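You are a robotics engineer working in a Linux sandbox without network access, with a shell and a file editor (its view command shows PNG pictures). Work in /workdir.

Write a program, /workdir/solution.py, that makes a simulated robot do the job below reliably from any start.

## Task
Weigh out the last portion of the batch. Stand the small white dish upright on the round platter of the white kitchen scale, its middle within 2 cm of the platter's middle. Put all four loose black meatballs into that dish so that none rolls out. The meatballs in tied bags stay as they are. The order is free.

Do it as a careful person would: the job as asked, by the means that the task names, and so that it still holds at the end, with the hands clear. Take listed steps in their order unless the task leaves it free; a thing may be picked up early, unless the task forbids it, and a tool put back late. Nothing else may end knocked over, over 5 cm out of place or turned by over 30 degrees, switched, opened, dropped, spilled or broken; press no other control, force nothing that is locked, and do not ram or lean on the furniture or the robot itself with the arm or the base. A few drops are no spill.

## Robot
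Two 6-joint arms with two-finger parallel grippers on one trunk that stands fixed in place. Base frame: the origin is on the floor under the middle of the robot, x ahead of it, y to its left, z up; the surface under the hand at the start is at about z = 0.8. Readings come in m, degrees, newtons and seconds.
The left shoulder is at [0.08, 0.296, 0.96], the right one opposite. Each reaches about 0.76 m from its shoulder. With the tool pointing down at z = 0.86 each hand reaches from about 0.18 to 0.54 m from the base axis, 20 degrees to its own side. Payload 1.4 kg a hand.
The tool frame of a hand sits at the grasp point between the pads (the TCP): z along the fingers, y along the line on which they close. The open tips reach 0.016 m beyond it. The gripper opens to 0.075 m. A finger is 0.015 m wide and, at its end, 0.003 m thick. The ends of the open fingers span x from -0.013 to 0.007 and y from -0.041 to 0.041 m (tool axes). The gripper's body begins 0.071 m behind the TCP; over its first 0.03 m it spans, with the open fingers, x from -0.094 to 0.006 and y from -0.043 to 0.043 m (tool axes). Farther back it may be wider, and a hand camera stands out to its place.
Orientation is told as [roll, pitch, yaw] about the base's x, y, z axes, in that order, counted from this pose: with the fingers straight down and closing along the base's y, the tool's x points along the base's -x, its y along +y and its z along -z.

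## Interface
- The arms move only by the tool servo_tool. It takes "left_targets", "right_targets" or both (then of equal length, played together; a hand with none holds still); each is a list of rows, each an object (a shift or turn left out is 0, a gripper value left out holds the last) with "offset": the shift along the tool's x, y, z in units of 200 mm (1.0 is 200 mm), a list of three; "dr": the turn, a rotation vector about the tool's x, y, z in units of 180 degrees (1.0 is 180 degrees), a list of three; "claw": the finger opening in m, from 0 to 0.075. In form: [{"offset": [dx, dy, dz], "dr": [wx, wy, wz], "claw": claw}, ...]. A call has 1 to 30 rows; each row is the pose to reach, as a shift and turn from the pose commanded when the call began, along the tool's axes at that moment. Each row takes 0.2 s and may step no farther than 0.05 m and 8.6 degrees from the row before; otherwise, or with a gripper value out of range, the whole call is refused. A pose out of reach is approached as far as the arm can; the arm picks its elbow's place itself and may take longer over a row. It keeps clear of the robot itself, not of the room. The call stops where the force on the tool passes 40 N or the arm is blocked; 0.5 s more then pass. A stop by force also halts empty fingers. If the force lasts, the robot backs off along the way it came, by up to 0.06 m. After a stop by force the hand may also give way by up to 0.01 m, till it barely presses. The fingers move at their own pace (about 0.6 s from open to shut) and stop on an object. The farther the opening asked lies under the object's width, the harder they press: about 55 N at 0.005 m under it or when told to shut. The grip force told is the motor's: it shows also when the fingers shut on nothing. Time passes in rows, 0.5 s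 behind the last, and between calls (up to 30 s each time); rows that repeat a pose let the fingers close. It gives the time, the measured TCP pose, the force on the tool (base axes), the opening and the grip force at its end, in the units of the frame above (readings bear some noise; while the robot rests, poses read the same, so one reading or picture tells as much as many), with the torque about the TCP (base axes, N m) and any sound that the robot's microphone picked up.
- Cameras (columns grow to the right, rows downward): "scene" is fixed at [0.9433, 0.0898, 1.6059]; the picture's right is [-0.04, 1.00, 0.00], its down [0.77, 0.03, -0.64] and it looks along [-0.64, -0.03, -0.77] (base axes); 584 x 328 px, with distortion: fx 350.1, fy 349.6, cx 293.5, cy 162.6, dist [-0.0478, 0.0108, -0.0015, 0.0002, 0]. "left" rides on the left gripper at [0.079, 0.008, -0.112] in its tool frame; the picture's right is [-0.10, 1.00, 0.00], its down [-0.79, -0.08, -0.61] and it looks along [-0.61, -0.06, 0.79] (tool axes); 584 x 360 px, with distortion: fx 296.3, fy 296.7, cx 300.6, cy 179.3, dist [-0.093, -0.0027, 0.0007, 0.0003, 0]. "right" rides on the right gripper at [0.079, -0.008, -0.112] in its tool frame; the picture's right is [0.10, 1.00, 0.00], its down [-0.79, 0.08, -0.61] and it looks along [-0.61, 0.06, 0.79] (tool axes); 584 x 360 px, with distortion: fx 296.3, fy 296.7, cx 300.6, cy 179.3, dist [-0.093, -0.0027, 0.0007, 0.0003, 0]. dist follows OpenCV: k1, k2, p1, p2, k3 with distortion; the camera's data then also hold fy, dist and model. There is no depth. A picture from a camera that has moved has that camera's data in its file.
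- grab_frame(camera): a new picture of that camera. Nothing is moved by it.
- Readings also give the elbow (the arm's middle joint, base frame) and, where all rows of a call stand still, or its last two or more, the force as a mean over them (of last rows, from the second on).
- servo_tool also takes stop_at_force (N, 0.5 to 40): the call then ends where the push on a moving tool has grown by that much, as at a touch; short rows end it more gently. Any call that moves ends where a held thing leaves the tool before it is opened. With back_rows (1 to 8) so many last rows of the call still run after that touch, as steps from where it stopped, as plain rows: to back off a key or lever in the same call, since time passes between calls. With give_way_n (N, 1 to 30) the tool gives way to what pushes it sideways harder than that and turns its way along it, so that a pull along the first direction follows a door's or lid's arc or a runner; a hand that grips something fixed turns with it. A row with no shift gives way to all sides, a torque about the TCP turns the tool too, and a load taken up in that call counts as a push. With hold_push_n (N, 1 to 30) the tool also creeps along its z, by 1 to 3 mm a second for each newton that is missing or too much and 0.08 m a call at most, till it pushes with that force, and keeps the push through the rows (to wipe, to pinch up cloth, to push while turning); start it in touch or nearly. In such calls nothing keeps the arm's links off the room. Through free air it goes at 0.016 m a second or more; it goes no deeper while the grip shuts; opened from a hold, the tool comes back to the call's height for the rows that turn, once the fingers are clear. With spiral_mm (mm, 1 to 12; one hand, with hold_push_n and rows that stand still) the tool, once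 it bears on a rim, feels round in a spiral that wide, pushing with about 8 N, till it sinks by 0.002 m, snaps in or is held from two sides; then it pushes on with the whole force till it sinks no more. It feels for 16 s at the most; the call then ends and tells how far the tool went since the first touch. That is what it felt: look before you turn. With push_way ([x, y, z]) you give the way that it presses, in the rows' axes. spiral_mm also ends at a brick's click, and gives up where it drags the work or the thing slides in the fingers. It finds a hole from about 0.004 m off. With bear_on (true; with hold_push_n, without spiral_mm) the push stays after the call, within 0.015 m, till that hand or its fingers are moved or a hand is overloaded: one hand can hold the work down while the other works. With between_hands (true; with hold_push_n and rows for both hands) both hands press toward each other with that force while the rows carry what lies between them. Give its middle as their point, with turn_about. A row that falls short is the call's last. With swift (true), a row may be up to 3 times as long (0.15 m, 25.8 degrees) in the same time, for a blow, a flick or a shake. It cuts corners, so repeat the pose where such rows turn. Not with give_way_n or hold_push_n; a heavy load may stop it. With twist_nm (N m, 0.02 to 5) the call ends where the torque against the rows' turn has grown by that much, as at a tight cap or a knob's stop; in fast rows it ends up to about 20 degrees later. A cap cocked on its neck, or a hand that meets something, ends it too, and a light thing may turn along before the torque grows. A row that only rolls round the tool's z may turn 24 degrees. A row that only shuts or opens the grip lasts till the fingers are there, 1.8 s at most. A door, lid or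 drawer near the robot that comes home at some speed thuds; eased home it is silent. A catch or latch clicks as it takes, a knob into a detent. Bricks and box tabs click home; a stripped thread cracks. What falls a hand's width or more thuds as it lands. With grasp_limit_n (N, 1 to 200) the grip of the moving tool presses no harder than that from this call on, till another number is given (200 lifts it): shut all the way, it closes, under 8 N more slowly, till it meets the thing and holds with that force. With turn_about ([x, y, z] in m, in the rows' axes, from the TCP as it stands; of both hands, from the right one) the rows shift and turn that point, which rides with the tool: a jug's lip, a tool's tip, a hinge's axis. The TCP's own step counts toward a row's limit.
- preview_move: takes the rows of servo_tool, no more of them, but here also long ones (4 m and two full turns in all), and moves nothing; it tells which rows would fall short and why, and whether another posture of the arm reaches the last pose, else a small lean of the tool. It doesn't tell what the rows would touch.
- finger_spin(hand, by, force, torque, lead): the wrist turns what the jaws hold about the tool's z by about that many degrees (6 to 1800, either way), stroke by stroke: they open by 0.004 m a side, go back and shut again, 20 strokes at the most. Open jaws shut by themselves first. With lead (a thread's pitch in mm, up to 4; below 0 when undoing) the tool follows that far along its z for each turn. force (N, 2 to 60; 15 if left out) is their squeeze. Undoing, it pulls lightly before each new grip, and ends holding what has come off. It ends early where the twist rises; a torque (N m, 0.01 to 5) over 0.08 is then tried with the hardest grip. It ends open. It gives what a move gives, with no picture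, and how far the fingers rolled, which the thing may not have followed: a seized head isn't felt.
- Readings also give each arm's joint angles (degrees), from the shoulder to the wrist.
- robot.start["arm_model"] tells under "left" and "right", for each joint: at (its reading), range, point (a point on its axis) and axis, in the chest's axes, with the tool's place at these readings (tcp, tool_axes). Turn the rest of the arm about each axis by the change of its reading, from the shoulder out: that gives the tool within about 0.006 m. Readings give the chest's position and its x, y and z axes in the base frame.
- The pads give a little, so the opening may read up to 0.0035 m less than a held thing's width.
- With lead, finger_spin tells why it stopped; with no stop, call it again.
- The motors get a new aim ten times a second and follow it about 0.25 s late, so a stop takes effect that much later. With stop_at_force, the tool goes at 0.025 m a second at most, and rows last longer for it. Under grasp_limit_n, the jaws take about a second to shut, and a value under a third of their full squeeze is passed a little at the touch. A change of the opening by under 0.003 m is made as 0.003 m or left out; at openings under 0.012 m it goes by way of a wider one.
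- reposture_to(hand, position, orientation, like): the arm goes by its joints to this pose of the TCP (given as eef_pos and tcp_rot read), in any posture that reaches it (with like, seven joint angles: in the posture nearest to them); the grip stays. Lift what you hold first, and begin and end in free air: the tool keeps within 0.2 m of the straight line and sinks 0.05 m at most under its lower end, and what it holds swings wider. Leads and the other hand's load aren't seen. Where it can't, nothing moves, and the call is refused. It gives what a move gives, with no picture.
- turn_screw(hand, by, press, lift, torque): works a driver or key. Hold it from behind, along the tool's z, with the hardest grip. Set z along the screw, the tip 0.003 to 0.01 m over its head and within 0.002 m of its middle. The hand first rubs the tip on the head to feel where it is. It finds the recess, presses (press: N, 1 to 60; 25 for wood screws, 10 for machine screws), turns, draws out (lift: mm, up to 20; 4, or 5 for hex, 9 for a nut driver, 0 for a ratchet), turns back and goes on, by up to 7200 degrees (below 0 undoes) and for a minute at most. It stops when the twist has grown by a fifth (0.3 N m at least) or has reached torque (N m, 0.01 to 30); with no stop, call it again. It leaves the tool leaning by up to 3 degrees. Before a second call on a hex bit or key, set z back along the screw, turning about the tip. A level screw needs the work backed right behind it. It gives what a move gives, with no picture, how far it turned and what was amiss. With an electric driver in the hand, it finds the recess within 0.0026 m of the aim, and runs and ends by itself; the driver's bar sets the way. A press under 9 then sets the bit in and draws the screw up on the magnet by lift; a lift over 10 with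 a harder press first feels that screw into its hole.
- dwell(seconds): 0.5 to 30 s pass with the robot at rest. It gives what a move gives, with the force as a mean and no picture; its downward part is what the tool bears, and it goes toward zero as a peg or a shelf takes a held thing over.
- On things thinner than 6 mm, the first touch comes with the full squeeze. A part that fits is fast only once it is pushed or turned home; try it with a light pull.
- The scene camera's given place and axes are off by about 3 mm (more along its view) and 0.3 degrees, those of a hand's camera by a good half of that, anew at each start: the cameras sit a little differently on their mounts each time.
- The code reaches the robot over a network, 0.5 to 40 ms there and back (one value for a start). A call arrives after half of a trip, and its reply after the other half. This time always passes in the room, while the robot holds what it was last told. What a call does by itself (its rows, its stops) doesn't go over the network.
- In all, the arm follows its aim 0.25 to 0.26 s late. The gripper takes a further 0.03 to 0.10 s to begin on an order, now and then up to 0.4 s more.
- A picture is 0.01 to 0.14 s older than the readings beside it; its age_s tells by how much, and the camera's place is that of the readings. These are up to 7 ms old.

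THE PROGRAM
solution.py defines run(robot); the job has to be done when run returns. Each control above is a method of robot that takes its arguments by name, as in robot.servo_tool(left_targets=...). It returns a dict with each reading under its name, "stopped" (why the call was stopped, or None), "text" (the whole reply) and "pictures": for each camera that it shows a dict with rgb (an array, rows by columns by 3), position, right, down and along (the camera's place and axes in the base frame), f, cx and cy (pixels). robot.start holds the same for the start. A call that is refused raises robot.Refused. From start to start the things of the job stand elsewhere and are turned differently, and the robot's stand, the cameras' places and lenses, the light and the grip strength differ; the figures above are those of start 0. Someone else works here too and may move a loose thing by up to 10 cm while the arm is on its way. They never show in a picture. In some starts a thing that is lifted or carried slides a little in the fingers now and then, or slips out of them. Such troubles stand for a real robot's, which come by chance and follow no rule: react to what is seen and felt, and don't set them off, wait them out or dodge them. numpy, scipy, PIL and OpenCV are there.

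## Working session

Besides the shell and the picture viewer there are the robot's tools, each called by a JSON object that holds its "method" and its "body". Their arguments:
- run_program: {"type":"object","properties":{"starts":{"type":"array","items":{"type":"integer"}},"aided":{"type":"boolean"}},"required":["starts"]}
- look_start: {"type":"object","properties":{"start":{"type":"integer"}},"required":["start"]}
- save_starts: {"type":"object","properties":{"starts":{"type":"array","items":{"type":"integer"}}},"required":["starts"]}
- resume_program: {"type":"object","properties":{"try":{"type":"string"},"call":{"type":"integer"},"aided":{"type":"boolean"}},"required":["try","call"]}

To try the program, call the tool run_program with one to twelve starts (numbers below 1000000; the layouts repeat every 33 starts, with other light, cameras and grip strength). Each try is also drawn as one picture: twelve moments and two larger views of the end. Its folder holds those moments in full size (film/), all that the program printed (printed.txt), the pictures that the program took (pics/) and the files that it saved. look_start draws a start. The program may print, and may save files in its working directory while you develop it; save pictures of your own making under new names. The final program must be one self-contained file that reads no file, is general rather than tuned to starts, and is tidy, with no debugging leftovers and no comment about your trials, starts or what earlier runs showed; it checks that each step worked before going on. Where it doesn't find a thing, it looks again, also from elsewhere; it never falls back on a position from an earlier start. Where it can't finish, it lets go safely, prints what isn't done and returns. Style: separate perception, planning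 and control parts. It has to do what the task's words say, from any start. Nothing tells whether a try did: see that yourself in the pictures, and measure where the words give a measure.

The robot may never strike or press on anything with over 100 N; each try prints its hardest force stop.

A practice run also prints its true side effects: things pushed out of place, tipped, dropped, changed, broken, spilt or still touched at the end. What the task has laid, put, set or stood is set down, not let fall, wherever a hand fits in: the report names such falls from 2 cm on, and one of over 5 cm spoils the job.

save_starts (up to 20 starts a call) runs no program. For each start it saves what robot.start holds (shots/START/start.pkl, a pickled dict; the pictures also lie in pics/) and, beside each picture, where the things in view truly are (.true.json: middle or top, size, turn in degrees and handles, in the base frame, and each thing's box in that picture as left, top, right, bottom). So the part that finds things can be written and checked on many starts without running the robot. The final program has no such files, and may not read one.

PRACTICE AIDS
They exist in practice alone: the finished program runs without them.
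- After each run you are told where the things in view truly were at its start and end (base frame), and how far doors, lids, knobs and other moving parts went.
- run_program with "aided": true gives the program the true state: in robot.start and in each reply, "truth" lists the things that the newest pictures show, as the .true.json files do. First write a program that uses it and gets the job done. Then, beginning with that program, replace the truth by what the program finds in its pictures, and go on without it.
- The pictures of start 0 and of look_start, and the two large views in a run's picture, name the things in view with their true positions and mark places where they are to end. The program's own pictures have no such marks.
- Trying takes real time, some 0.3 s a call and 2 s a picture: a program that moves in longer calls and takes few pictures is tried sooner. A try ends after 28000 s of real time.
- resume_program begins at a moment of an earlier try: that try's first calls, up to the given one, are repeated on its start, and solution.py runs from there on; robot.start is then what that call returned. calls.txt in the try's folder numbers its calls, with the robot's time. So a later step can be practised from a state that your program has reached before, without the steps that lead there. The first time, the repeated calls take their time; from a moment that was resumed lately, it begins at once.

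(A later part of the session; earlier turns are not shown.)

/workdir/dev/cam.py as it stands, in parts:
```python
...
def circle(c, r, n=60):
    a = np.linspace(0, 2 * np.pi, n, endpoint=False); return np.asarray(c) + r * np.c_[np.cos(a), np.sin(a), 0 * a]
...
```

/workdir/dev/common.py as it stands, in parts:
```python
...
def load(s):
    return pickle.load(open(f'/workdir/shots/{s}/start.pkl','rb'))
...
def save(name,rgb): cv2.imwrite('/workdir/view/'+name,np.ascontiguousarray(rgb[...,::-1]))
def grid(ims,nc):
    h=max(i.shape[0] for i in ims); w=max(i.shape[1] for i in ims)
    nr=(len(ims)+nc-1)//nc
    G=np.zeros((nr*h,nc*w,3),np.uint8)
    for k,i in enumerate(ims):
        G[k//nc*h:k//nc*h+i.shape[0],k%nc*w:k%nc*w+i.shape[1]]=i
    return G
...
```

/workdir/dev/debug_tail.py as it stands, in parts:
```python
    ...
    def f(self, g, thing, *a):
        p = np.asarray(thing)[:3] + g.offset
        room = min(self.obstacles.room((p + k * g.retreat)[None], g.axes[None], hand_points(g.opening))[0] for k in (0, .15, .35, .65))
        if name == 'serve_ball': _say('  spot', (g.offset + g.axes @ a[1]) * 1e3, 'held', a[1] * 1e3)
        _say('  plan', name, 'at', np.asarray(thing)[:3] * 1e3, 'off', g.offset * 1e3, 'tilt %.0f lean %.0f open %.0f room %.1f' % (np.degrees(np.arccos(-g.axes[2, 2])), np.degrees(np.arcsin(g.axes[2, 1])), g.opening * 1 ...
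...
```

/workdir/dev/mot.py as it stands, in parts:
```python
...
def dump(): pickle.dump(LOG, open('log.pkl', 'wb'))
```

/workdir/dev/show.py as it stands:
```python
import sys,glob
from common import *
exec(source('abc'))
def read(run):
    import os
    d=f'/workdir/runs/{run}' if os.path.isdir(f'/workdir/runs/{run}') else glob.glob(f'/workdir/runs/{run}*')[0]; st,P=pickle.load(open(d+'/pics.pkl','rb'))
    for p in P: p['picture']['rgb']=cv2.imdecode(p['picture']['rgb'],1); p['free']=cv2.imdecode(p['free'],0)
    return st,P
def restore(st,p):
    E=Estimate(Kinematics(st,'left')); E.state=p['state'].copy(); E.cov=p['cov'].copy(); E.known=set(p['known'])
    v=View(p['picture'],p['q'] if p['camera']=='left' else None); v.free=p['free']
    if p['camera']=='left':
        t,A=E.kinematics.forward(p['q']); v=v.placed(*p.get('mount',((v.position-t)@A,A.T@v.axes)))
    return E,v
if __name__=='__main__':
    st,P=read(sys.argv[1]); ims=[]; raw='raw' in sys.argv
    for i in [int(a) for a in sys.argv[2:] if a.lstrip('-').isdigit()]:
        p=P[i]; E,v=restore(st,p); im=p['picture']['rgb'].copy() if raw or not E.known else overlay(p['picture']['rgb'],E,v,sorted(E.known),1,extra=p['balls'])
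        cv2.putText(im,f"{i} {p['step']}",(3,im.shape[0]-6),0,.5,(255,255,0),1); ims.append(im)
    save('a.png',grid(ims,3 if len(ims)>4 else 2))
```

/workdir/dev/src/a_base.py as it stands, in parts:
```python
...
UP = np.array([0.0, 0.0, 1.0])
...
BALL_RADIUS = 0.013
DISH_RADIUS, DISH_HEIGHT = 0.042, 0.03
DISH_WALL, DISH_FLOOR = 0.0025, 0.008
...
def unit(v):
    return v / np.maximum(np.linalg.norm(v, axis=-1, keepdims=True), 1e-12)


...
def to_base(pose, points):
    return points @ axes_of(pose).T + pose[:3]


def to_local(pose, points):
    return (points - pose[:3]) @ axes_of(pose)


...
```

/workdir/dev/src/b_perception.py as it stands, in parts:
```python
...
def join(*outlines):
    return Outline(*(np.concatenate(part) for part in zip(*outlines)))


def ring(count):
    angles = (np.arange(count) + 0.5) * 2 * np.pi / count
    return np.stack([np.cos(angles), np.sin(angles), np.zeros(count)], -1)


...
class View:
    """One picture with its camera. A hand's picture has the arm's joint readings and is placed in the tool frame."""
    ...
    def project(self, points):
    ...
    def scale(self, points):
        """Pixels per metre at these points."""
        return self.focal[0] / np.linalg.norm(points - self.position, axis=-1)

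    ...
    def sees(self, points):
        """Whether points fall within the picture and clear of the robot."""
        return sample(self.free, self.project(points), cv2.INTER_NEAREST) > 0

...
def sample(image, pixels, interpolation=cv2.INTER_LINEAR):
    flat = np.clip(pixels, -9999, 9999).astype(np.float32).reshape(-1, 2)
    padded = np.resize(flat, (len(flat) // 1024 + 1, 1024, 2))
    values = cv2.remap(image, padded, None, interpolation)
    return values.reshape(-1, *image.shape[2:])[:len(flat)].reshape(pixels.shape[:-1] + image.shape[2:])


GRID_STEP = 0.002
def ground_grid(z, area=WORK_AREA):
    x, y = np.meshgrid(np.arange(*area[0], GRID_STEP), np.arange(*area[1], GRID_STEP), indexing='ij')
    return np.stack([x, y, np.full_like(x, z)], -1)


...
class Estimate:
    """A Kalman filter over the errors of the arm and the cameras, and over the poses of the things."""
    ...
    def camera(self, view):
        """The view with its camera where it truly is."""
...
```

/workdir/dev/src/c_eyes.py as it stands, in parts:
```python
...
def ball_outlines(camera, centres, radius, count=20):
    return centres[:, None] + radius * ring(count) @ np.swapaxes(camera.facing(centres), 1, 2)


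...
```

View /workdir/view/a.png

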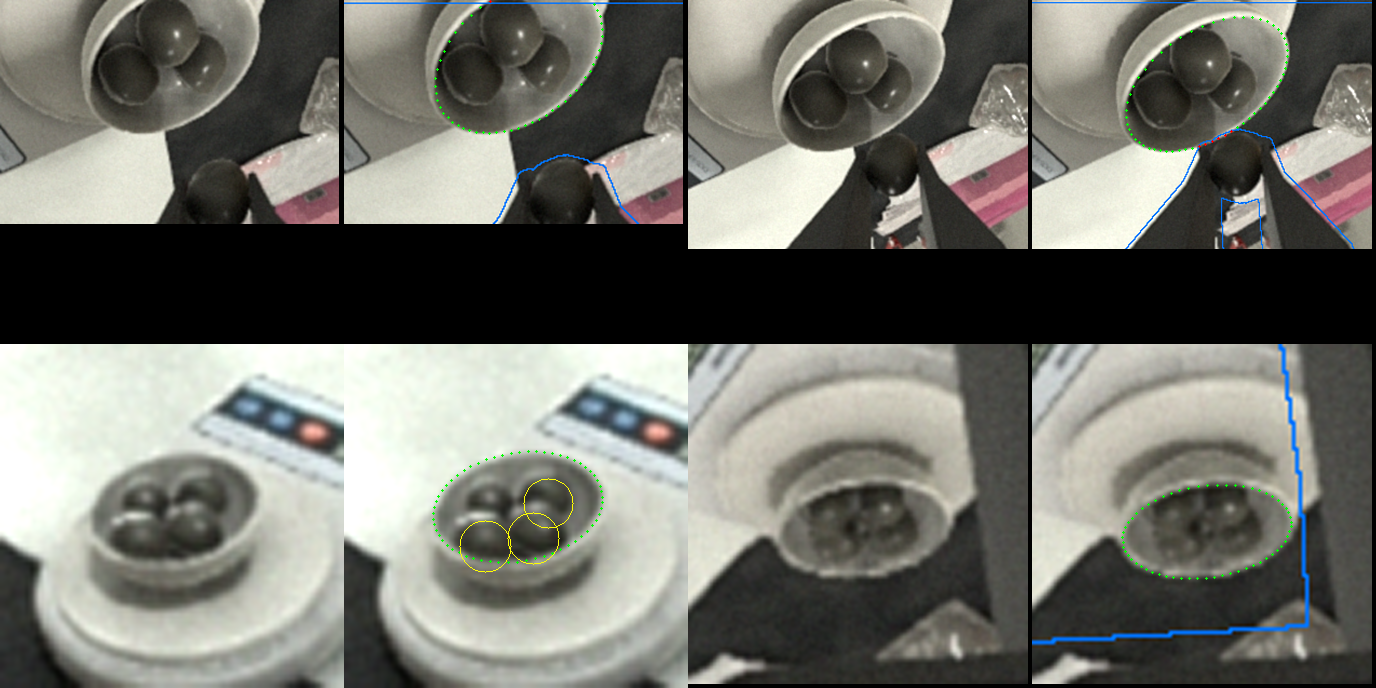

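```bash
cd /workdir/dev && cat > t_cache.py <<'E'
from show import *
from multiprocessing import Pool
def one(run):
  st,P=read(run); out=[]; T=None
  for a,p in enumerate(P):
    if p['camera']=='scene' and p['truth'].get('dip dish'): T=p['truth']
    if not ('dish' in p['known'] and T and p['step'] in ('survey','serve_ball')): continue
    if p['step']=='serve_ball' and p['camera']=='scene': continue
    c=np.array(T['dip dish'][0]['centre']); B=np.array([b['centre'] for b in T['black meatball']])
    B=B[np.linalg.norm((B-c)[:,:2],axis=1)<.04]-c
    E,v=restore(st,p); cam=E.camera(v)
    if abs(E['dish'][2]+.015-c[2])>.01: continue
    if cam.sees(to_base(E['dish'],DISH_RADIUS*ring(20)+DISH_HEIGHT*UP)).mean()<.9: continue
    cam=copy.copy(cam); u=cam.project(E['dish'][:3]+.02*UP); r=cam.scale(E['dish'][:3])*.09
    x0,y0=[int(max(0,x)) for x in u-r]; x1,y1=(u+r).astype(int)
    cam.light=cam.light[y0:y1,x0:x1].copy(); cam.free=cam.free[y0:y1,x0:x1].copy(); cam.centre=cam.centre-[x0,y0]
    out.append(dict(run=run,i=a,kind=p['camera']+p['step'],B=B,cam=cam.__dict__,state=E.state))
  return out
if __name__=='__main__':
  import os,collections
  runs=[os.path.basename(d) for pat in sys.argv[1:] for d in sorted(glob.glob('/workdir/runs/'+pat+'*'))]
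  with Pool(2) as pool: R=sum(pool.map(one,runs),[])
  pickle.dump(R,open('dishes.pkl','wb')); print(collections.Counter((r['kind'],len(r['B'])) for r in R))
E
OMP_NUM_THREADS=1 python3 t_cache.py 052_ 090_ 057_ 070_ 045_ 098_ 044_ && cat > t_c4.py <<'E'
from show import *
R=pickle.load(open('dishes.pkl','rb'))
def cam_of(r):
    c=View.__new__(View); c.__dict__=r['cam']; return c
if __name__=='__main__':
  ims=[]
  sel=[r for r in R if r['kind']=='scenesurvey' and len(r['B'])>=3]
  seen=set()
  for r in sel:
    k=(r['run'][4:],len(r['B']))
    if k in seen: continue
    seen.add(k); cam=cam_of(r); dish=r['state'][Estimate.ROWS['dish']]
    g=np.stack([*np.meshgrid(*[np.linspace(-.046,.046,120)]*2,indexing='ij'),np.full((120,120),DISH_HEIGHT)],-1)
    L=sample(cam.light,cam.project(to_base(dish,g)),cv2.INTER_CUBIC); w=np.percentile(sample(cam.light,cam.project(to_base(dish,DISH_RADIUS*ring(60)+DISH_HEIGHT*UP))),70)
    im=np.dstack([np.clip((L-w+1.5)/1.5*255,0,255).astype(np.uint8)]*3); cv2.putText(im,'%s %d'%(r['run'][9:],len(r['B'])),(1,10),0,.35,(255,0,0),1); ims.append(im)
  save('a.png',grid(ims,11))
E
python3 t_c4.py
```

```text
Counter({('scenesurvey', 0): 118, ('scenesurvey', 4): 91, ('scenesurvey', 3): 78, ('leftsurvey', 0): 66, ('leftsurvey', 4): 58, ('leftsurvey', 3): 55, ('leftserve_ball', 0): 53, ('scenesurvey', 2): 50, ('scenesurvey', 1): 42, ('leftsurvey', 2): 41, ('leftserve_ball', 1): 25, ('leftserve_ball', 3): 18, ('leftserve_ball', 2): 13, ('leftsurvey', 1): 6})
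```

View /workdir/view/a.png

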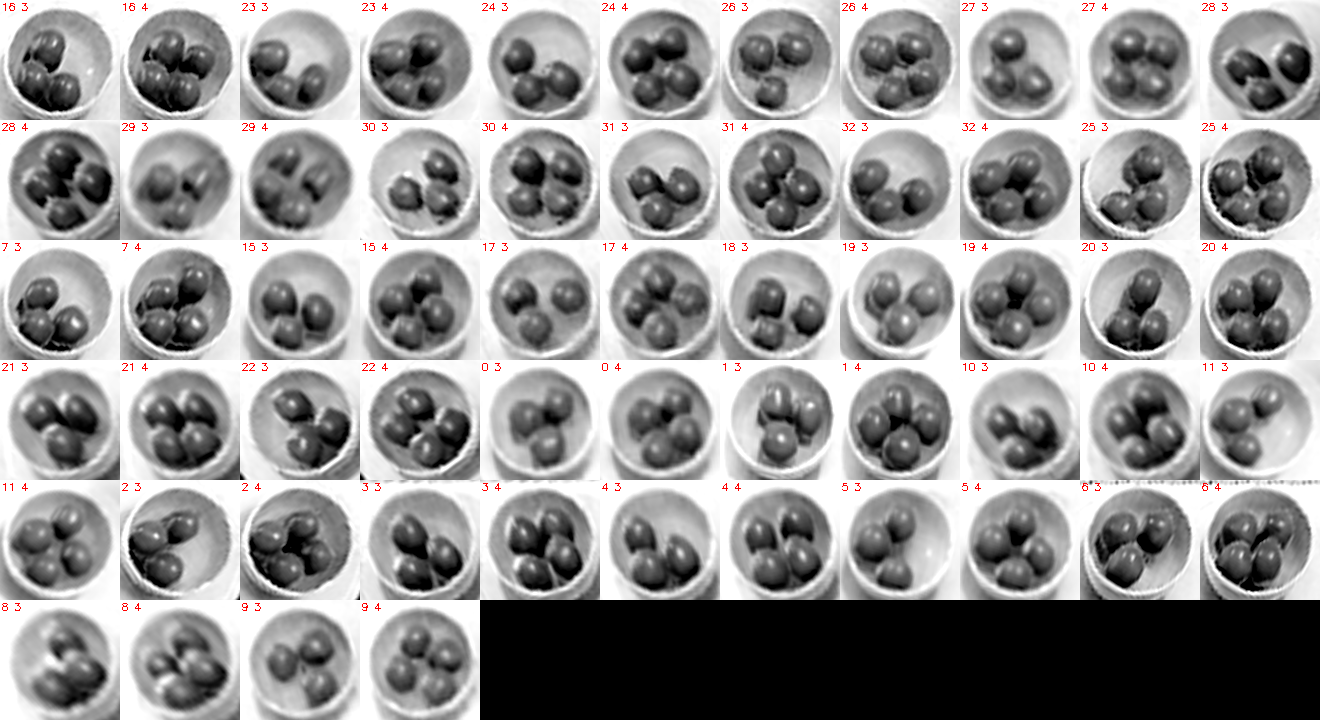

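```bash
cd /workdir/dev && cat > t_c5.py <<'E'
from t_c4 import *
from multiprocessing import Pool
grid0=ground_grid(0.0, ((-0.05, 0.051),) * 2).reshape(-1, 3); radii=np.linalg.norm(grid0,axis=1)
spots=grid0[radii<0.0255]+(DISH_FLOOR+BALL_RADIUS)*UP
dist=np.linalg.norm(spots[:,None]-spots,axis=-1)
def gains(r,lo,hi,share,rad,gap,soft):
    cam=cam_of(r); dish=r['state'][Estimate.ROWS['dish']]
    mouth=to_base(dish,grid0[radii<DISH_RADIUS-.004]+DISH_HEIGHT*UP); mouth=mouth[cam.sees(mouth)]
    L=sample(cam.light,cam.project(mouth)); black,white=np.percentile(L,(lo,hi))
    c=max(white-black,.55)
    dark=np.clip((white-share*c-L)/(soft*c),-1,1).astype(np.float32)
    rays,offsets=unit(mouth-cam.position),to_base(dish,spots)-cam.position
    covers=(offsets**2).sum(1)[:,None]-(offsets@rays.T)**2<(rad*BALL_RADIUS)**2; cf=covers.astype(np.float32)
    apart=dist>gap*BALL_RADIUS; area=np.pi*(rad*BALL_RADIUS/GRID_STEP)**2
    def add(ch):
        g=cf@(dark*~covers[ch].any(0))-1e3*~apart[ch].all(0); return ch+[g.argmax()]
    best=[(0,[])]
    for n in range(1,5):
        tr=[]
        for first in np.flatnonzero(cf@dark>0)[::9]:
            ch=[first]
            for _ in range(n-1): ch=add(ch)
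            for _ in range(n+1): ch=add(ch[1:])
            tr.append((dark@covers[ch].any(0)/area,ch))
        best.append(max(tr,default=(0,[]),key=lambda t:t[0]))
    n=len(r['B']); F=spots[best[n][1]]
    err=max([np.linalg.norm((F-b)[:,:2],axis=1).min() for b in r['B']],default=0) if len(F) else 0
    return np.array([b[0] for b in best]),err
sel={}
for r in R:
    if r['kind']=='scenesurvey': sel.setdefault((r['run'][4:],len(r['B'])),r)
sel=list(sel.values())
def test(v):
    G=[gains(r,*v) for r in sel]; lo=[];hi=[]
    for r,(g,e) in zip(sel,G):
        n=len(r['B'])
        if n: hi.append(min((g[n]-g[k])/(n-k) for k in range(n)))
        if n<4: lo.append(max((g[k]-g[n])/(k-n) for k in range(n+1,5)))
    return v,np.sort(lo)[-3:].round(2),np.sort(hi)[:3].round(2),(np.percentile([e for g,e in G if e],[50,90,100])*1e3).round(1)
if __name__=='__main__':
  print(len(sel))
  V=eval(sys.argv[1])
  with Pool(2) as pool:
    for o in pool.imap(test,V): print(*o)
E
time OMP_NUM_THREADS=1 python3 t_c5.py "[(10,85,s,rad,gap,.3) for s in (.4,.5,.6) for rad in (.75,.85,.95) for gap in (1.7,)]"
```

```text
150
(10, 85, 0.4, 0.75, 1.7, 0.3) [1.23 1.23 1.31] [0.22 0.28 0.33] [ 9.5 12.6 15. ]
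(10, 85, 0.4, 0.85, 1.7, 0.3) [1.16 1.16 1.3 ] [0.04 0.12 0.24] [ 8.5 12.2 15.3]
(10, 85, 0.4, 0.95, 1.7, 0.3) [1.1  1.2  1.22] [0.05 0.11 0.13] [ 5.8 11.8 15.1]
(10, 85, 0.5, 0.75, 1.7, 0.3) [0.82 1.16 1.2 ] [-0.06  0.03  0.06] [ 9.5 12.7 17.1]
(10, 85, 0.5, 0.85, 1.7, 0.3) [0.74 1.08 1.12] [-0.05 -0.04  0.04] [ 8.6 13.1 15.5]
(10, 85, 0.5, 0.95, 1.7, 0.3) [0.68 0.98 1.15] [-0.17 -0.08 -0.03] [ 6.4 12.8 19.1]
(10, 85, 0.6, 0.75, 1.7, 0.3) [0.41 0.72 1.11] [-0.3  -0.12 -0.1 ] [ 9.9 13.4 18. ]
(10, 85, 0.6, 0.85, 1.7, 0.3) [0.28 0.64 1.01] [-0.52 -0.31 -0.28] [ 9.1 13.4 19.1]
(10, 85, 0.6, 0.95, 1.7, 0.3) [0.22 0.55 1.  ] [-0.7  -0.27 -0.18] [ 7.6 13.  19.4]
real	0m22.701s
user	0m40.447s
sys	0m0.175s
```

```bash
cd /workdir/dev && cat > t_c6.py <<'E'
from t_c4 import *
from multiprocessing import Pool
grid0=ground_grid(0.0, ((-0.05, 0.051),) * 2).reshape(-1, 3); radii=np.linalg.norm(grid0,axis=1)
spots=grid0[radii<0.0255]+(DISH_FLOOR+BALL_RADIUS)*UP
dist=np.linalg.norm(spots[:,None]-spots,axis=-1)
def gains(r,inner,outer,wdark,gap,pc):
    cam=cam_of(r); dish=r['state'][Estimate.ROWS['dish']]
    white=np.percentile(sample(cam.light,cam.project(to_base(dish,DISH_RADIUS*ring(60)+DISH_HEIGHT*UP))),70)
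    C=to_base(dish,spots)
    def lights(sh):
        p=np.hstack([ball_outlines(cam,C,s*BALL_RADIUS,16) for s in sh]); loc=to_local(dish,p); eye=to_local(dish,cam.position)
        at=loc+(eye-loc)*((DISH_HEIGHT-loc[...,2:])/(eye[2]-loc[...,2:]))
        return np.where(np.linalg.norm(at[...,:2],axis=-1)<DISH_RADIUS-.004,sample(cam.light,cam.project(p)),np.nan)
    I=lights((inner*.45,inner)); O=lights((outer,)); vis=np.isfinite(I).mean(1)
    core=np.nanpercentile(I,pc,axis=1); ar=np.nanpercentile(O,65,axis=1)
    s=np.nan_to_num((ar-core+wdark*(white-core))*np.minimum(1,vis/.7)); 
    s0=s.copy(); out=[]; F=[]
    for k in range(4):
        i=s.argmax(); out.append(s[i]); F.append(spots[i]); s=s*(dist[i]>gap*BALL_RADIUS)
    n=len(r['B']); F=np.array(F[:n])
    return np.array(out),max([np.linalg.norm((F-b)[:,:2],axis=1).min() for b in r['B']],default=0)
sel={}
for r in R:
    if r['kind']==sys.argv[2]: sel.setdefault((r['run'][4:],len(r['B'])),r)
sel=list(sel.values())
def test(v):
    G=[gains(r,*v) for r in sel]; lo=[];hi=[]
    for r,(g,e) in zip(sel,G):
        n=len(r['B']); t=' %s/%d'%(r['run'][9:],n)
        if n: hi.append('%.2f'%g[n-1]+t)
        if n<4: lo.append('%.2f'%g[n]+t)
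    return v,sorted(lo)[-4:],sorted(hi)[:4],(np.percentile([e for g,e in G if e],[50,90,100])*1e3).round(1)
if __name__=='__main__':
  import warnings; warnings.simplefilter('ignore')
  print(len(sel))
  with Pool(2) as pool:
    for o in pool.imap(test,eval(sys.argv[1])): print(*o)
E
time OMP_NUM_THREADS=1 python3 t_c6.py "[(i,o,w,1.5,pc) for i in (.55,.7) for o in (1.1,) for w in (0,.5,1.5) for pc in (50,75)]" scenesurvey
```

```text
150
(0.55, 1.1, 0, 1.5, 50) ['0.69 4/1', '0.72 2/1', '0.75 7/1', '0.84 6/1'] ['0.12 5/4', '0.14 7/4', '0.18 23/4', '0.18 29/4'] [10.8 15.9 25.5]
(0.55, 1.1, 0, 1.5, 75) ['0.45 2/1', '0.48 6/1', '0.49 29/1', '0.53 4/1'] ['0.00 27/4', '0.01 5/4', '0.04 7/4', '0.05 16/4'] [ 9.9 14.7 36.1]
(0.55, 1.1, 0.5, 1.5, 50) ['1.16 7/1', '1.18 2/1', '1.30 5/1', '1.30 6/1'] ['0.58 23/4', '0.63 5/4', '0.66 25/4', '0.67 15/4'] [11.4 17.1 32.8]
(0.55, 1.1, 0.5, 1.5, 75) ['0.77 2/1', '0.80 29/1', '0.87 4/1', '1.04 6/1'] ['0.41 27/4', '0.42 23/4', '0.43 5/4', '0.48 10/4'] [10.6 15.2 36.1]
(0.55, 1.1, 1.5, 1.5, 50) ['2.14 3/3', '2.16 3/2', '2.20 5/1', '2.33 28/3'] ['1.64 23/4', '1.65 25/4', '1.65 5/4', '1.66 29/4'] [11.7 15.8 20.5]
(0.55, 1.1, 1.5, 1.5, 75) ['1.62 16/2', '1.62 4/1', '1.78 22/3', '1.79 6/1'] ['1.30 23/4', '1.33 5/4', '1.34 27/3', '1.34 29/4'] [11.2 15.3 27.3]
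(0.7, 1.1, 0, 1.5, 50) ['0.67 19/1', '0.70 32/1', '0.70 7/1', '0.81 6/1'] ['0.10 5/4', '0.13 27/4', '0.15 29/3', '0.18 20/4'] [10.  14.2 20. ]
(0.7, 1.1, 0, 1.5, 75) ['0.38 6/1', '0.44 19/1', '0.44 8/1', '0.52 4/1'] ['-0.00 27/4', '-0.00 7/4', '0.00 5/4', '0.03 16/4'] [ 9.2 15.2 21.9]
(0.7, 1.1, 0.5, 1.5, 50) ['1.05 19/1', '1.07 4/1', '1.08 7/1', '1.26 6/1'] ['0.59 27/4', '0.60 16/4', '0.60 23/4', '0.60 5/4'] [10.  14.8 19.3]
(0.7, 1.1, 0.5, 1.5, 75) ['0.71 19/1', '0.88 4/1', '0.90 29/1', '1.07 6/1'] ['0.37 27/4', '0.38 5/4', '0.41 10/4', '0.41 23/4'] [10.  15.2 21.9]
(0.7, 1.1, 1.5, 1.5, 50) ['1.91 4/1', '1.94 31/3', '1.99 16/2', '2.01 6/1'] ['1.46 23/4', '1.47 20/4', '1.56 25/4', '1.58 29/3'] [11.2 14.9 34.7]
(0.7, 1.1, 1.5, 1.5, 75) ['1.59 29/1', '1.60 2/2', '1.60 4/1', '1.84 6/1'] ['1.13 27/4', '1.14 10/4', '1.18 20/4', '1.18 23/4'] [10.8 15.7 18.2]
real	0m40.567s
user	1m19.435s
sys	0m0.150s
```

```bash
cd /workdir/dev && cat > t_c7.py <<'E'
from t_c4 import *
ims=[]; seen=set()
for r in R:
    k=(r['run'][9:],len(r['B']))
    if r['kind']!='scenesurvey' or k in seen or k[0] not in ('4','6','7','29','8','19') or k[1] not in (0,1,2,4): continue
    seen.add(k); cam=cam_of(r); dish=r['state'][Estimate.ROWS['dish']]; N=220
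    g=np.stack([*np.meshgrid(*[np.linspace(-.05,.05,N)]*2,indexing='ij'),np.full((N,N),DISH_HEIGHT)],-1)
    L=sample(cam.light,cam.project(to_base(dish,g)),cv2.INTER_CUBIC); w=np.percentile(sample(cam.light,cam.project(to_base(dish,DISH_RADIUS*ring(60)+DISH_HEIGHT*UP))),70)
    im=np.dstack([np.clip((L-w+1.5)/1.5*255,0,255).astype(np.uint8)]*3); cv2.putText(im,'%s %d'%k,(1,10),0,.35,(255,0,0),1)
    eye=to_local(dish,cam.position); cv2.circle(im,(N//2,N//2),int(.04075*N/.1),(0,255,0))
    for b in r['B']:
        loc=to_local(dish,ball_outlines(cam,to_base(dish,b[None]+.015*UP),BALL_RADIUS,30)[0]); at=loc+(eye-loc)*((DISH_HEIGHT-loc[...,2:])/(eye[2]-loc[...,2:]))
        for p in at: cv2.circle(im,(int((p[1]+.05)*N/.1),int((p[0]+.05)*N/.1)),1,(255,255,0),-1)
    ims.append((k,im))
save('a.png',grid([i for k,i in sorted(ims,key=lambda p:p[0][::-1])],6))
E
python3 t_c7.py
```

```text
(no output)
```

View /workdir/view/a.png

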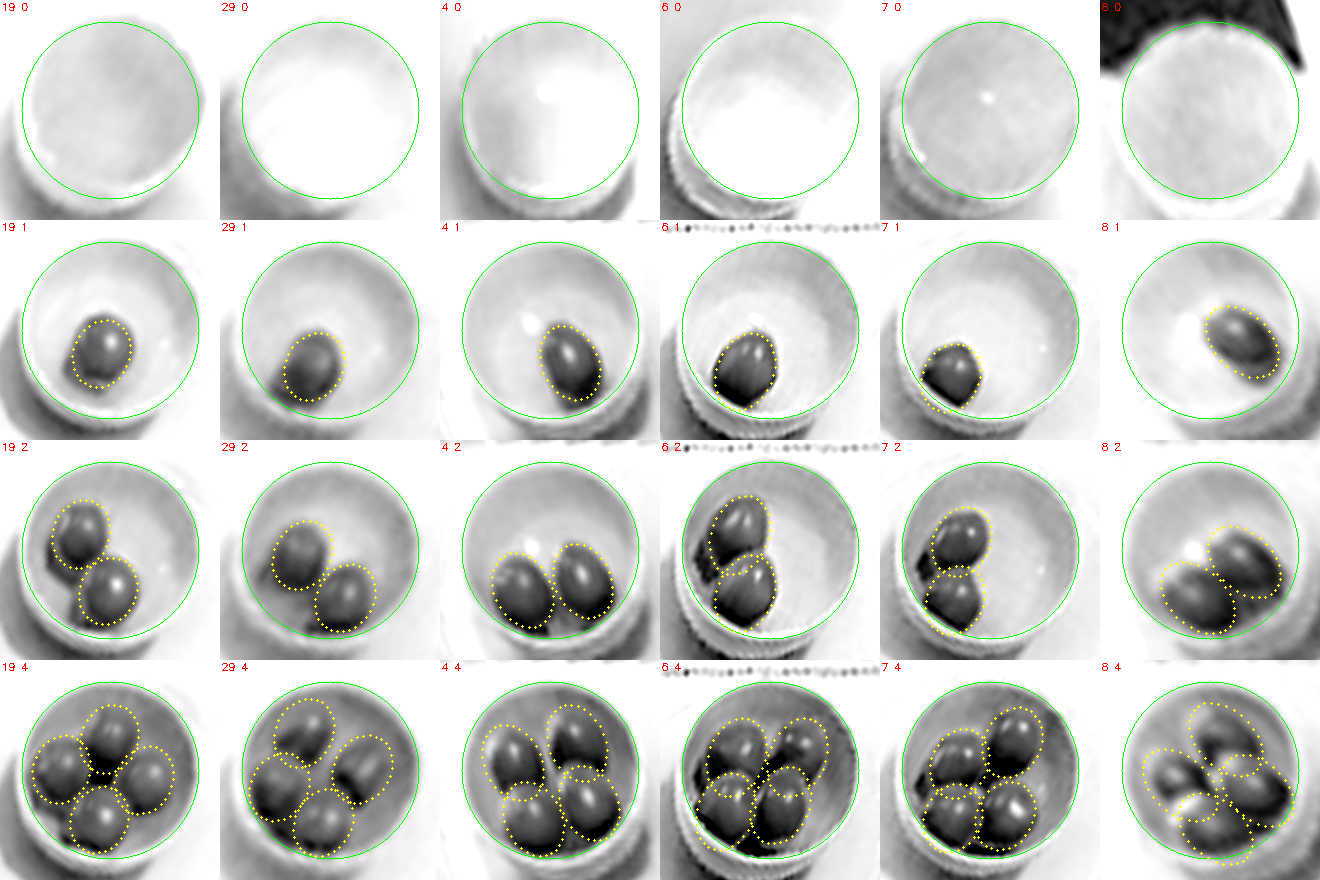

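```bash
cd /workdir/dev && python3 - <<'E'
s=open('t_c5.py').read()
s=s.replace("def gains(r,lo,hi,share,rad,gap,soft):","def gains(r,a,off,rad,sink,soft,gap=1.75):")
s=s.replace("""black,white=np.percentile(L,(lo,hi))
    c=max(white-black,.55)
    dark=np.clip((white-share*c-L)/(soft*c),-1,1).astype(np.float32)""","""white=np.percentile(sample(cam.light,cam.project(to_base(dish,DISH_RADIUS*ring(60)+DISH_HEIGHT*UP))),70)
    dark=np.clip((a*white+(1-a)*np.mean(L)-off-L)/soft,-1,1).astype(np.float32)""")
s=s.replace("to_base(dish,spots)-cam.position","to_base(dish,spots-sink*UP)-cam.position")
s=s.replace("hi.append(min((g[n]-g[k])/(n-k) for k in range(n)))","hi.append((round(float(min((g[n]-g[k])/(n-k) for k in range(n))),2),r['run'][9:]+'/%d'%n))").replace("lo.append(max((g[k]-g[n])/(k-n) for k in range(n+1,5)))","lo.append((round(float(max((g[k]-g[n])/(k-n) for k in range(n+1,5))),2),r['run'][9:]+'/%d'%n))")
s=s.replace("np.sort(lo)[-3:].round(2),np.sort(hi)[:3].round(2)","' '.join('%.2f(%s)'%x for x in sorted(lo)[-3:]),'|',' '.join('%.2f(%s)'%x for x in sorted(hi)[:3])")
open('t_c8.py','w').write(s)
E
time OMP_NUM_THREADS=1 python3 t_c8.py "[(a,off,rad,sink,.2) for a,off in ((1,.6),(1,.68),(.5,.28),(.5,.36),(.3,.17),(.3,.25)) for rad,sink in ((.95,0),(.95,.003),(.85,.003),(.85,.005))]"
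```

```text
150
(1, 0.6, 0.95, 0, 0.2) 0.63(20/3) 0.64(26/3) 0.79(6/3) | 0.50(9/2) 0.59(23/1) 0.63(8/4) [ 5.  10.3 15. ]
(1, 0.6, 0.95, 0.003, 0.2) 0.56(28/3) 0.61(26/3) 0.72(6/3) | 0.49(9/2) 0.59(23/1) 0.59(8/4) [ 3.6  8.5 17. ]
(1, 0.6, 0.85, 0.003, 0.2) 0.71(28/3) 0.78(20/3) 0.82(6/3) | 0.65(9/2) 0.74(23/1) 0.74(25/2) [ 5.8 10.2 12.6]
(1, 0.6, 0.85, 0.005, 0.2) 0.72(29/3) 0.75(20/3) 0.78(6/3) | 0.64(9/2) 0.74(8/4) 0.75(23/1) [ 5.4  9.1 10.8]
(1, 0.68, 0.95, 0, 0.2) 0.34(26/3) 0.37(20/3) 0.43(6/3) | 0.23(9/2) 0.37(8/4) 0.38(23/1) [ 5.7 10.3 13. ]
(1, 0.68, 0.95, 0.003, 0.2) 0.33(28/3) 0.36(20/3) 0.37(6/3) | 0.24(9/2) 0.37(8/4) 0.38(23/1) [ 4.   8.6 11.4]
(1, 0.68, 0.85, 0.003, 0.2) 0.48(29/3) 0.55(6/3) 0.65(20/3) | 0.35(9/2) 0.50(25/2) 0.52(23/1) [ 6.1 10.  13.9]
(1, 0.68, 0.85, 0.005, 0.2) 0.46(4/2) 0.54(20/3) 0.62(6/3) | 0.36(9/2) 0.51(25/2) 0.52(23/1) [ 5.1  9.  11.2]
(0.5, 0.28, 0.95, 0, 0.2) 0.43(25/3) 0.44(20/3) 0.52(6/2) | 0.37(7/4) 0.46(8/4) 0.53(5/4) [ 5.  10.4 16.2]
(0.5, 0.28, 0.95, 0.003, 0.2) 0.39(11/0) 0.41(29/2) 0.50(6/2) | 0.43(7/4) 0.44(8/4) 0.54(5/4) [ 3.6  8.6 11.4]
(0.5, 0.28, 0.85, 0.003, 0.2) 0.63(29/2) 0.69(20/3) 0.70(6/2) | 0.55(7/4) 0.63(29/4) 0.63(8/4) [ 5.7 10.3 16.1]
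(0.5, 0.28, 0.85, 0.005, 0.2) 0.63(20/3) 0.63(4/2) 0.75(6/2) | 0.49(7/4) 0.59(10/4) 0.61(8/4) [ 5.1  9.1 11.2]
(0.5, 0.36, 0.95, 0, 0.2) 0.16(29/3) 0.17(6/3) 0.28(6/2) | 0.18(7/4) 0.25(8/4) 0.31(25/4) [ 5.8 11.2 14.1]
(0.5, 0.36, 0.95, 0.003, 0.2) 0.21(29/2) 0.23(4/2) 0.27(6/2) | 0.26(8/4) 0.28(7/4) 0.33(5/4) [ 4.2  9.3 12.2]
(0.5, 0.36, 0.85, 0.003, 0.2) 0.40(4/1) 0.41(20/2) 0.45(6/2) | 0.34(7/4) 0.44(16/4) 0.44(8/4) [ 6.3 10.3 13.5]
(0.5, 0.36, 0.85, 0.005, 0.2) 0.46(20/3) 0.47(6/2) 0.51(4/2) | 0.43(7/4) 0.43(8/4) 0.46(10/4) [ 5.4  9.6 12.2]
(0.3, 0.17, 0.95, 0, 0.2) 0.42(6/2) 0.55(4/0) 0.88(11/0) | 0.30(7/4) 0.34(25/4) 0.35(8/4) [ 5.  11.2 14.1]
(0.3, 0.17, 0.95, 0.003, 0.2) 0.49(6/2) 0.54(4/0) 0.84(11/0) | 0.30(7/4) 0.34(8/4) 0.36(25/4) [ 4.1  8.6 11.4]
(0.3, 0.17, 0.85, 0.003, 0.2) 0.66(20/2) 0.69(6/2) 0.89(11/0) | 0.40(7/4) 0.48(10/4) 0.48(23/4) [ 6.3 10.3 12.2]
(0.3, 0.17, 0.85, 0.005, 0.2) 0.62(4/0) 0.74(6/2) 0.86(11/0) | 0.37(7/4) 0.48(10/4) 0.49(23/4) [ 5.7  9.6 12.2]
(0.3, 0.25, 0.95, 0, 0.2) 0.15(20/2) 0.27(6/2) 0.43(11/0) | 0.08(25/4) 0.10(23/4) 0.13(7/4) [ 6.  11.4 14.1]
(0.3, 0.25, 0.95, 0.003, 0.2) 0.22(4/2) 0.26(6/2) 0.39(11/0) | 0.15(7/4) 0.19(8/4) 0.21(23/4) [ 4.5 10.3 13.2]
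(0.3, 0.25, 0.85, 0.003, 0.2) 0.44(4/1) 0.44(6/2) 0.45(11/0) | 0.28(23/4) 0.31(25/4) 0.31(7/4) [ 6.4 10.5 13.9]
(0.3, 0.25, 0.85, 0.005, 0.2) 0.45(6/2) 0.47(4/1) 0.50(4/2) | 0.31(8/4) 0.33(23/4) 0.34(25/4) [ 5.8  9.5 13.2]
real	1m7.329s
user	2m6.644s
sys	0m0.196s
```

```bash
cd /workdir/dev && time OMP_NUM_THREADS=1 python3 t_c8.py "[(a,off,rad,sink,.2,gap) for a,off in ((.7,.38),(.7,.43),(.55,.29),(.55,.34)) for rad,sink,gap in ((.95,.003,1.9),(1.02,.003,1.75),(1.02,.003,1.9),(1.02,.0045,1.9),(1.1,.003,1.75))]"
```

```text
150
(0.7, 0.38, 0.95, 0.003, 0.2, 1.9) 0.37(29/3) 0.38(6/3) 0.48(26/3) | 0.54(7/4) 0.60(8/4) 0.65(6/4) [ 3.6  7.6 11.4]
(0.7, 0.38, 1.02, 0.003, 0.2, 1.75) 0.42(25/3) 0.45(26/3) 0.50(6/3) | 0.54(8/4) 0.59(10/4) 0.61(5/4) [ 3.2  6.1 17. ]
(0.7, 0.38, 1.02, 0.003, 0.2, 1.9) 0.30(29/2) 0.34(9/3) 0.36(6/3) | 0.53(8/4) 0.57(5/4) 0.58(10/4) [ 3.2  6.  19. ]
(0.7, 0.38, 1.02, 0.0045, 0.2, 1.9) 0.25(29/2) 0.33(9/3) 0.34(20/3) | 0.52(8/4) 0.53(7/4) 0.58(10/4) [ 3.2  6.1 10.3]
(0.7, 0.38, 1.1, 0.003, 0.2, 1.75) 0.25(26/3) 0.32(6/3) 0.36(20/3) | 0.40(7/4) 0.42(8/4) 0.44(10/3) [ 3.6  6.1 17.3]
(0.7, 0.43, 0.95, 0.003, 0.2, 1.9) 0.31(29/2) 0.38(0/3) 0.40(9/3) | 0.44(7/4) 0.47(8/4) 0.51(5/4) [ 3.6  8.1 10.3]
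(0.7, 0.43, 1.02, 0.003, 0.2, 1.75) 0.23(6/2) 0.29(20/3) 0.32(6/3) | 0.42(8/4) 0.46(5/4) 0.47(7/4) [ 3.2  6.1 10.3]
(0.7, 0.43, 1.02, 0.003, 0.2, 1.9) 0.14(29/3) 0.16(29/2) 0.24(9/3) | 0.42(8/4) 0.44(5/4) 0.46(7/4) [ 3.2  6.3 10.3]
(0.7, 0.43, 1.02, 0.0045, 0.2, 1.9) 0.16(0/3) 0.18(29/2) 0.23(9/3) | 0.40(7/4) 0.42(8/4) 0.45(5/4) [ 3.2  5.8 10.3]
(0.7, 0.43, 1.1, 0.003, 0.2, 1.75) 0.11(29/3) 0.14(6/3) 0.26(20/3) | 0.29(8/4) 0.33(7/4) 0.36(5/4) [ 3.6  6.1 12.1]
(0.55, 0.29, 0.95, 0.003, 0.2, 1.9) 0.37(26/3) 0.45(0/3) 0.47(9/3) | 0.45(7/4) 0.54(8/4) 0.57(5/4) [ 3.6  8.3 10.3]
(0.55, 0.29, 1.02, 0.003, 0.2, 1.75) 0.33(11/0) 0.35(20/3) 0.36(6/3) | 0.48(8/4) 0.49(7/4) 0.51(6/4) [ 2.8  5.8 10.3]
(0.55, 0.29, 1.02, 0.003, 0.2, 1.9) 0.30(29/2) 0.33(11/0) 0.34(9/3) | 0.47(7/4) 0.48(5/4) 0.49(6/4) [ 3.   5.9 10.3]
(0.55, 0.29, 1.02, 0.0045, 0.2, 1.9) 0.24(29/2) 0.32(11/0) 0.34(9/3) | 0.41(7/4) 0.47(5/4) 0.48(8/4) [ 3.2  5.9 10.3]
(0.55, 0.29, 1.1, 0.003, 0.2, 1.75) 0.21(25/3) 0.28(11/0) 0.32(20/3) | 0.34(7/4) 0.37(8/4) 0.38(6/4) [ 3.2  5.9 16.2]
(0.55, 0.34, 0.95, 0.003, 0.2, 1.9) 0.23(1/3) 0.31(29/2) 0.38(9/3) | 0.37(7/4) 0.40(5/4) 0.41(8/4) [ 3.6  8.6 12.2]
(0.55, 0.34, 1.02, 0.003, 0.2, 1.75) 0.22(29/2) 0.24(6/2) 0.25(20/3) | 0.33(7/4) 0.36(8/4) 0.39(5/4) [ 3.2  6.8 11.4]
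(0.55, 0.34, 1.02, 0.003, 0.2, 1.9) 0.12(0/3) 0.16(29/2) 0.22(9/3) | 0.30(7/4) 0.36(8/4) 0.37(23/4) [ 3.2  7.1 10.4]
(0.55, 0.34, 1.02, 0.0045, 0.2, 1.9) 0.15(0/3) 0.18(29/2) 0.26(9/3) | 0.26(7/4) 0.36(5/4) 0.37(8/4) [ 3.2  6.2 10.3]
(0.55, 0.34, 1.1, 0.003, 0.2, 1.75) 0.05(6/3) 0.08(29/3) 0.22(20/3) | 0.26(7/4) 0.26(8/4) 0.29(5/4) [ 4.   6.3 12.4]
real	0m57.894s
user	1m51.320s
sys	0m0.207s
```

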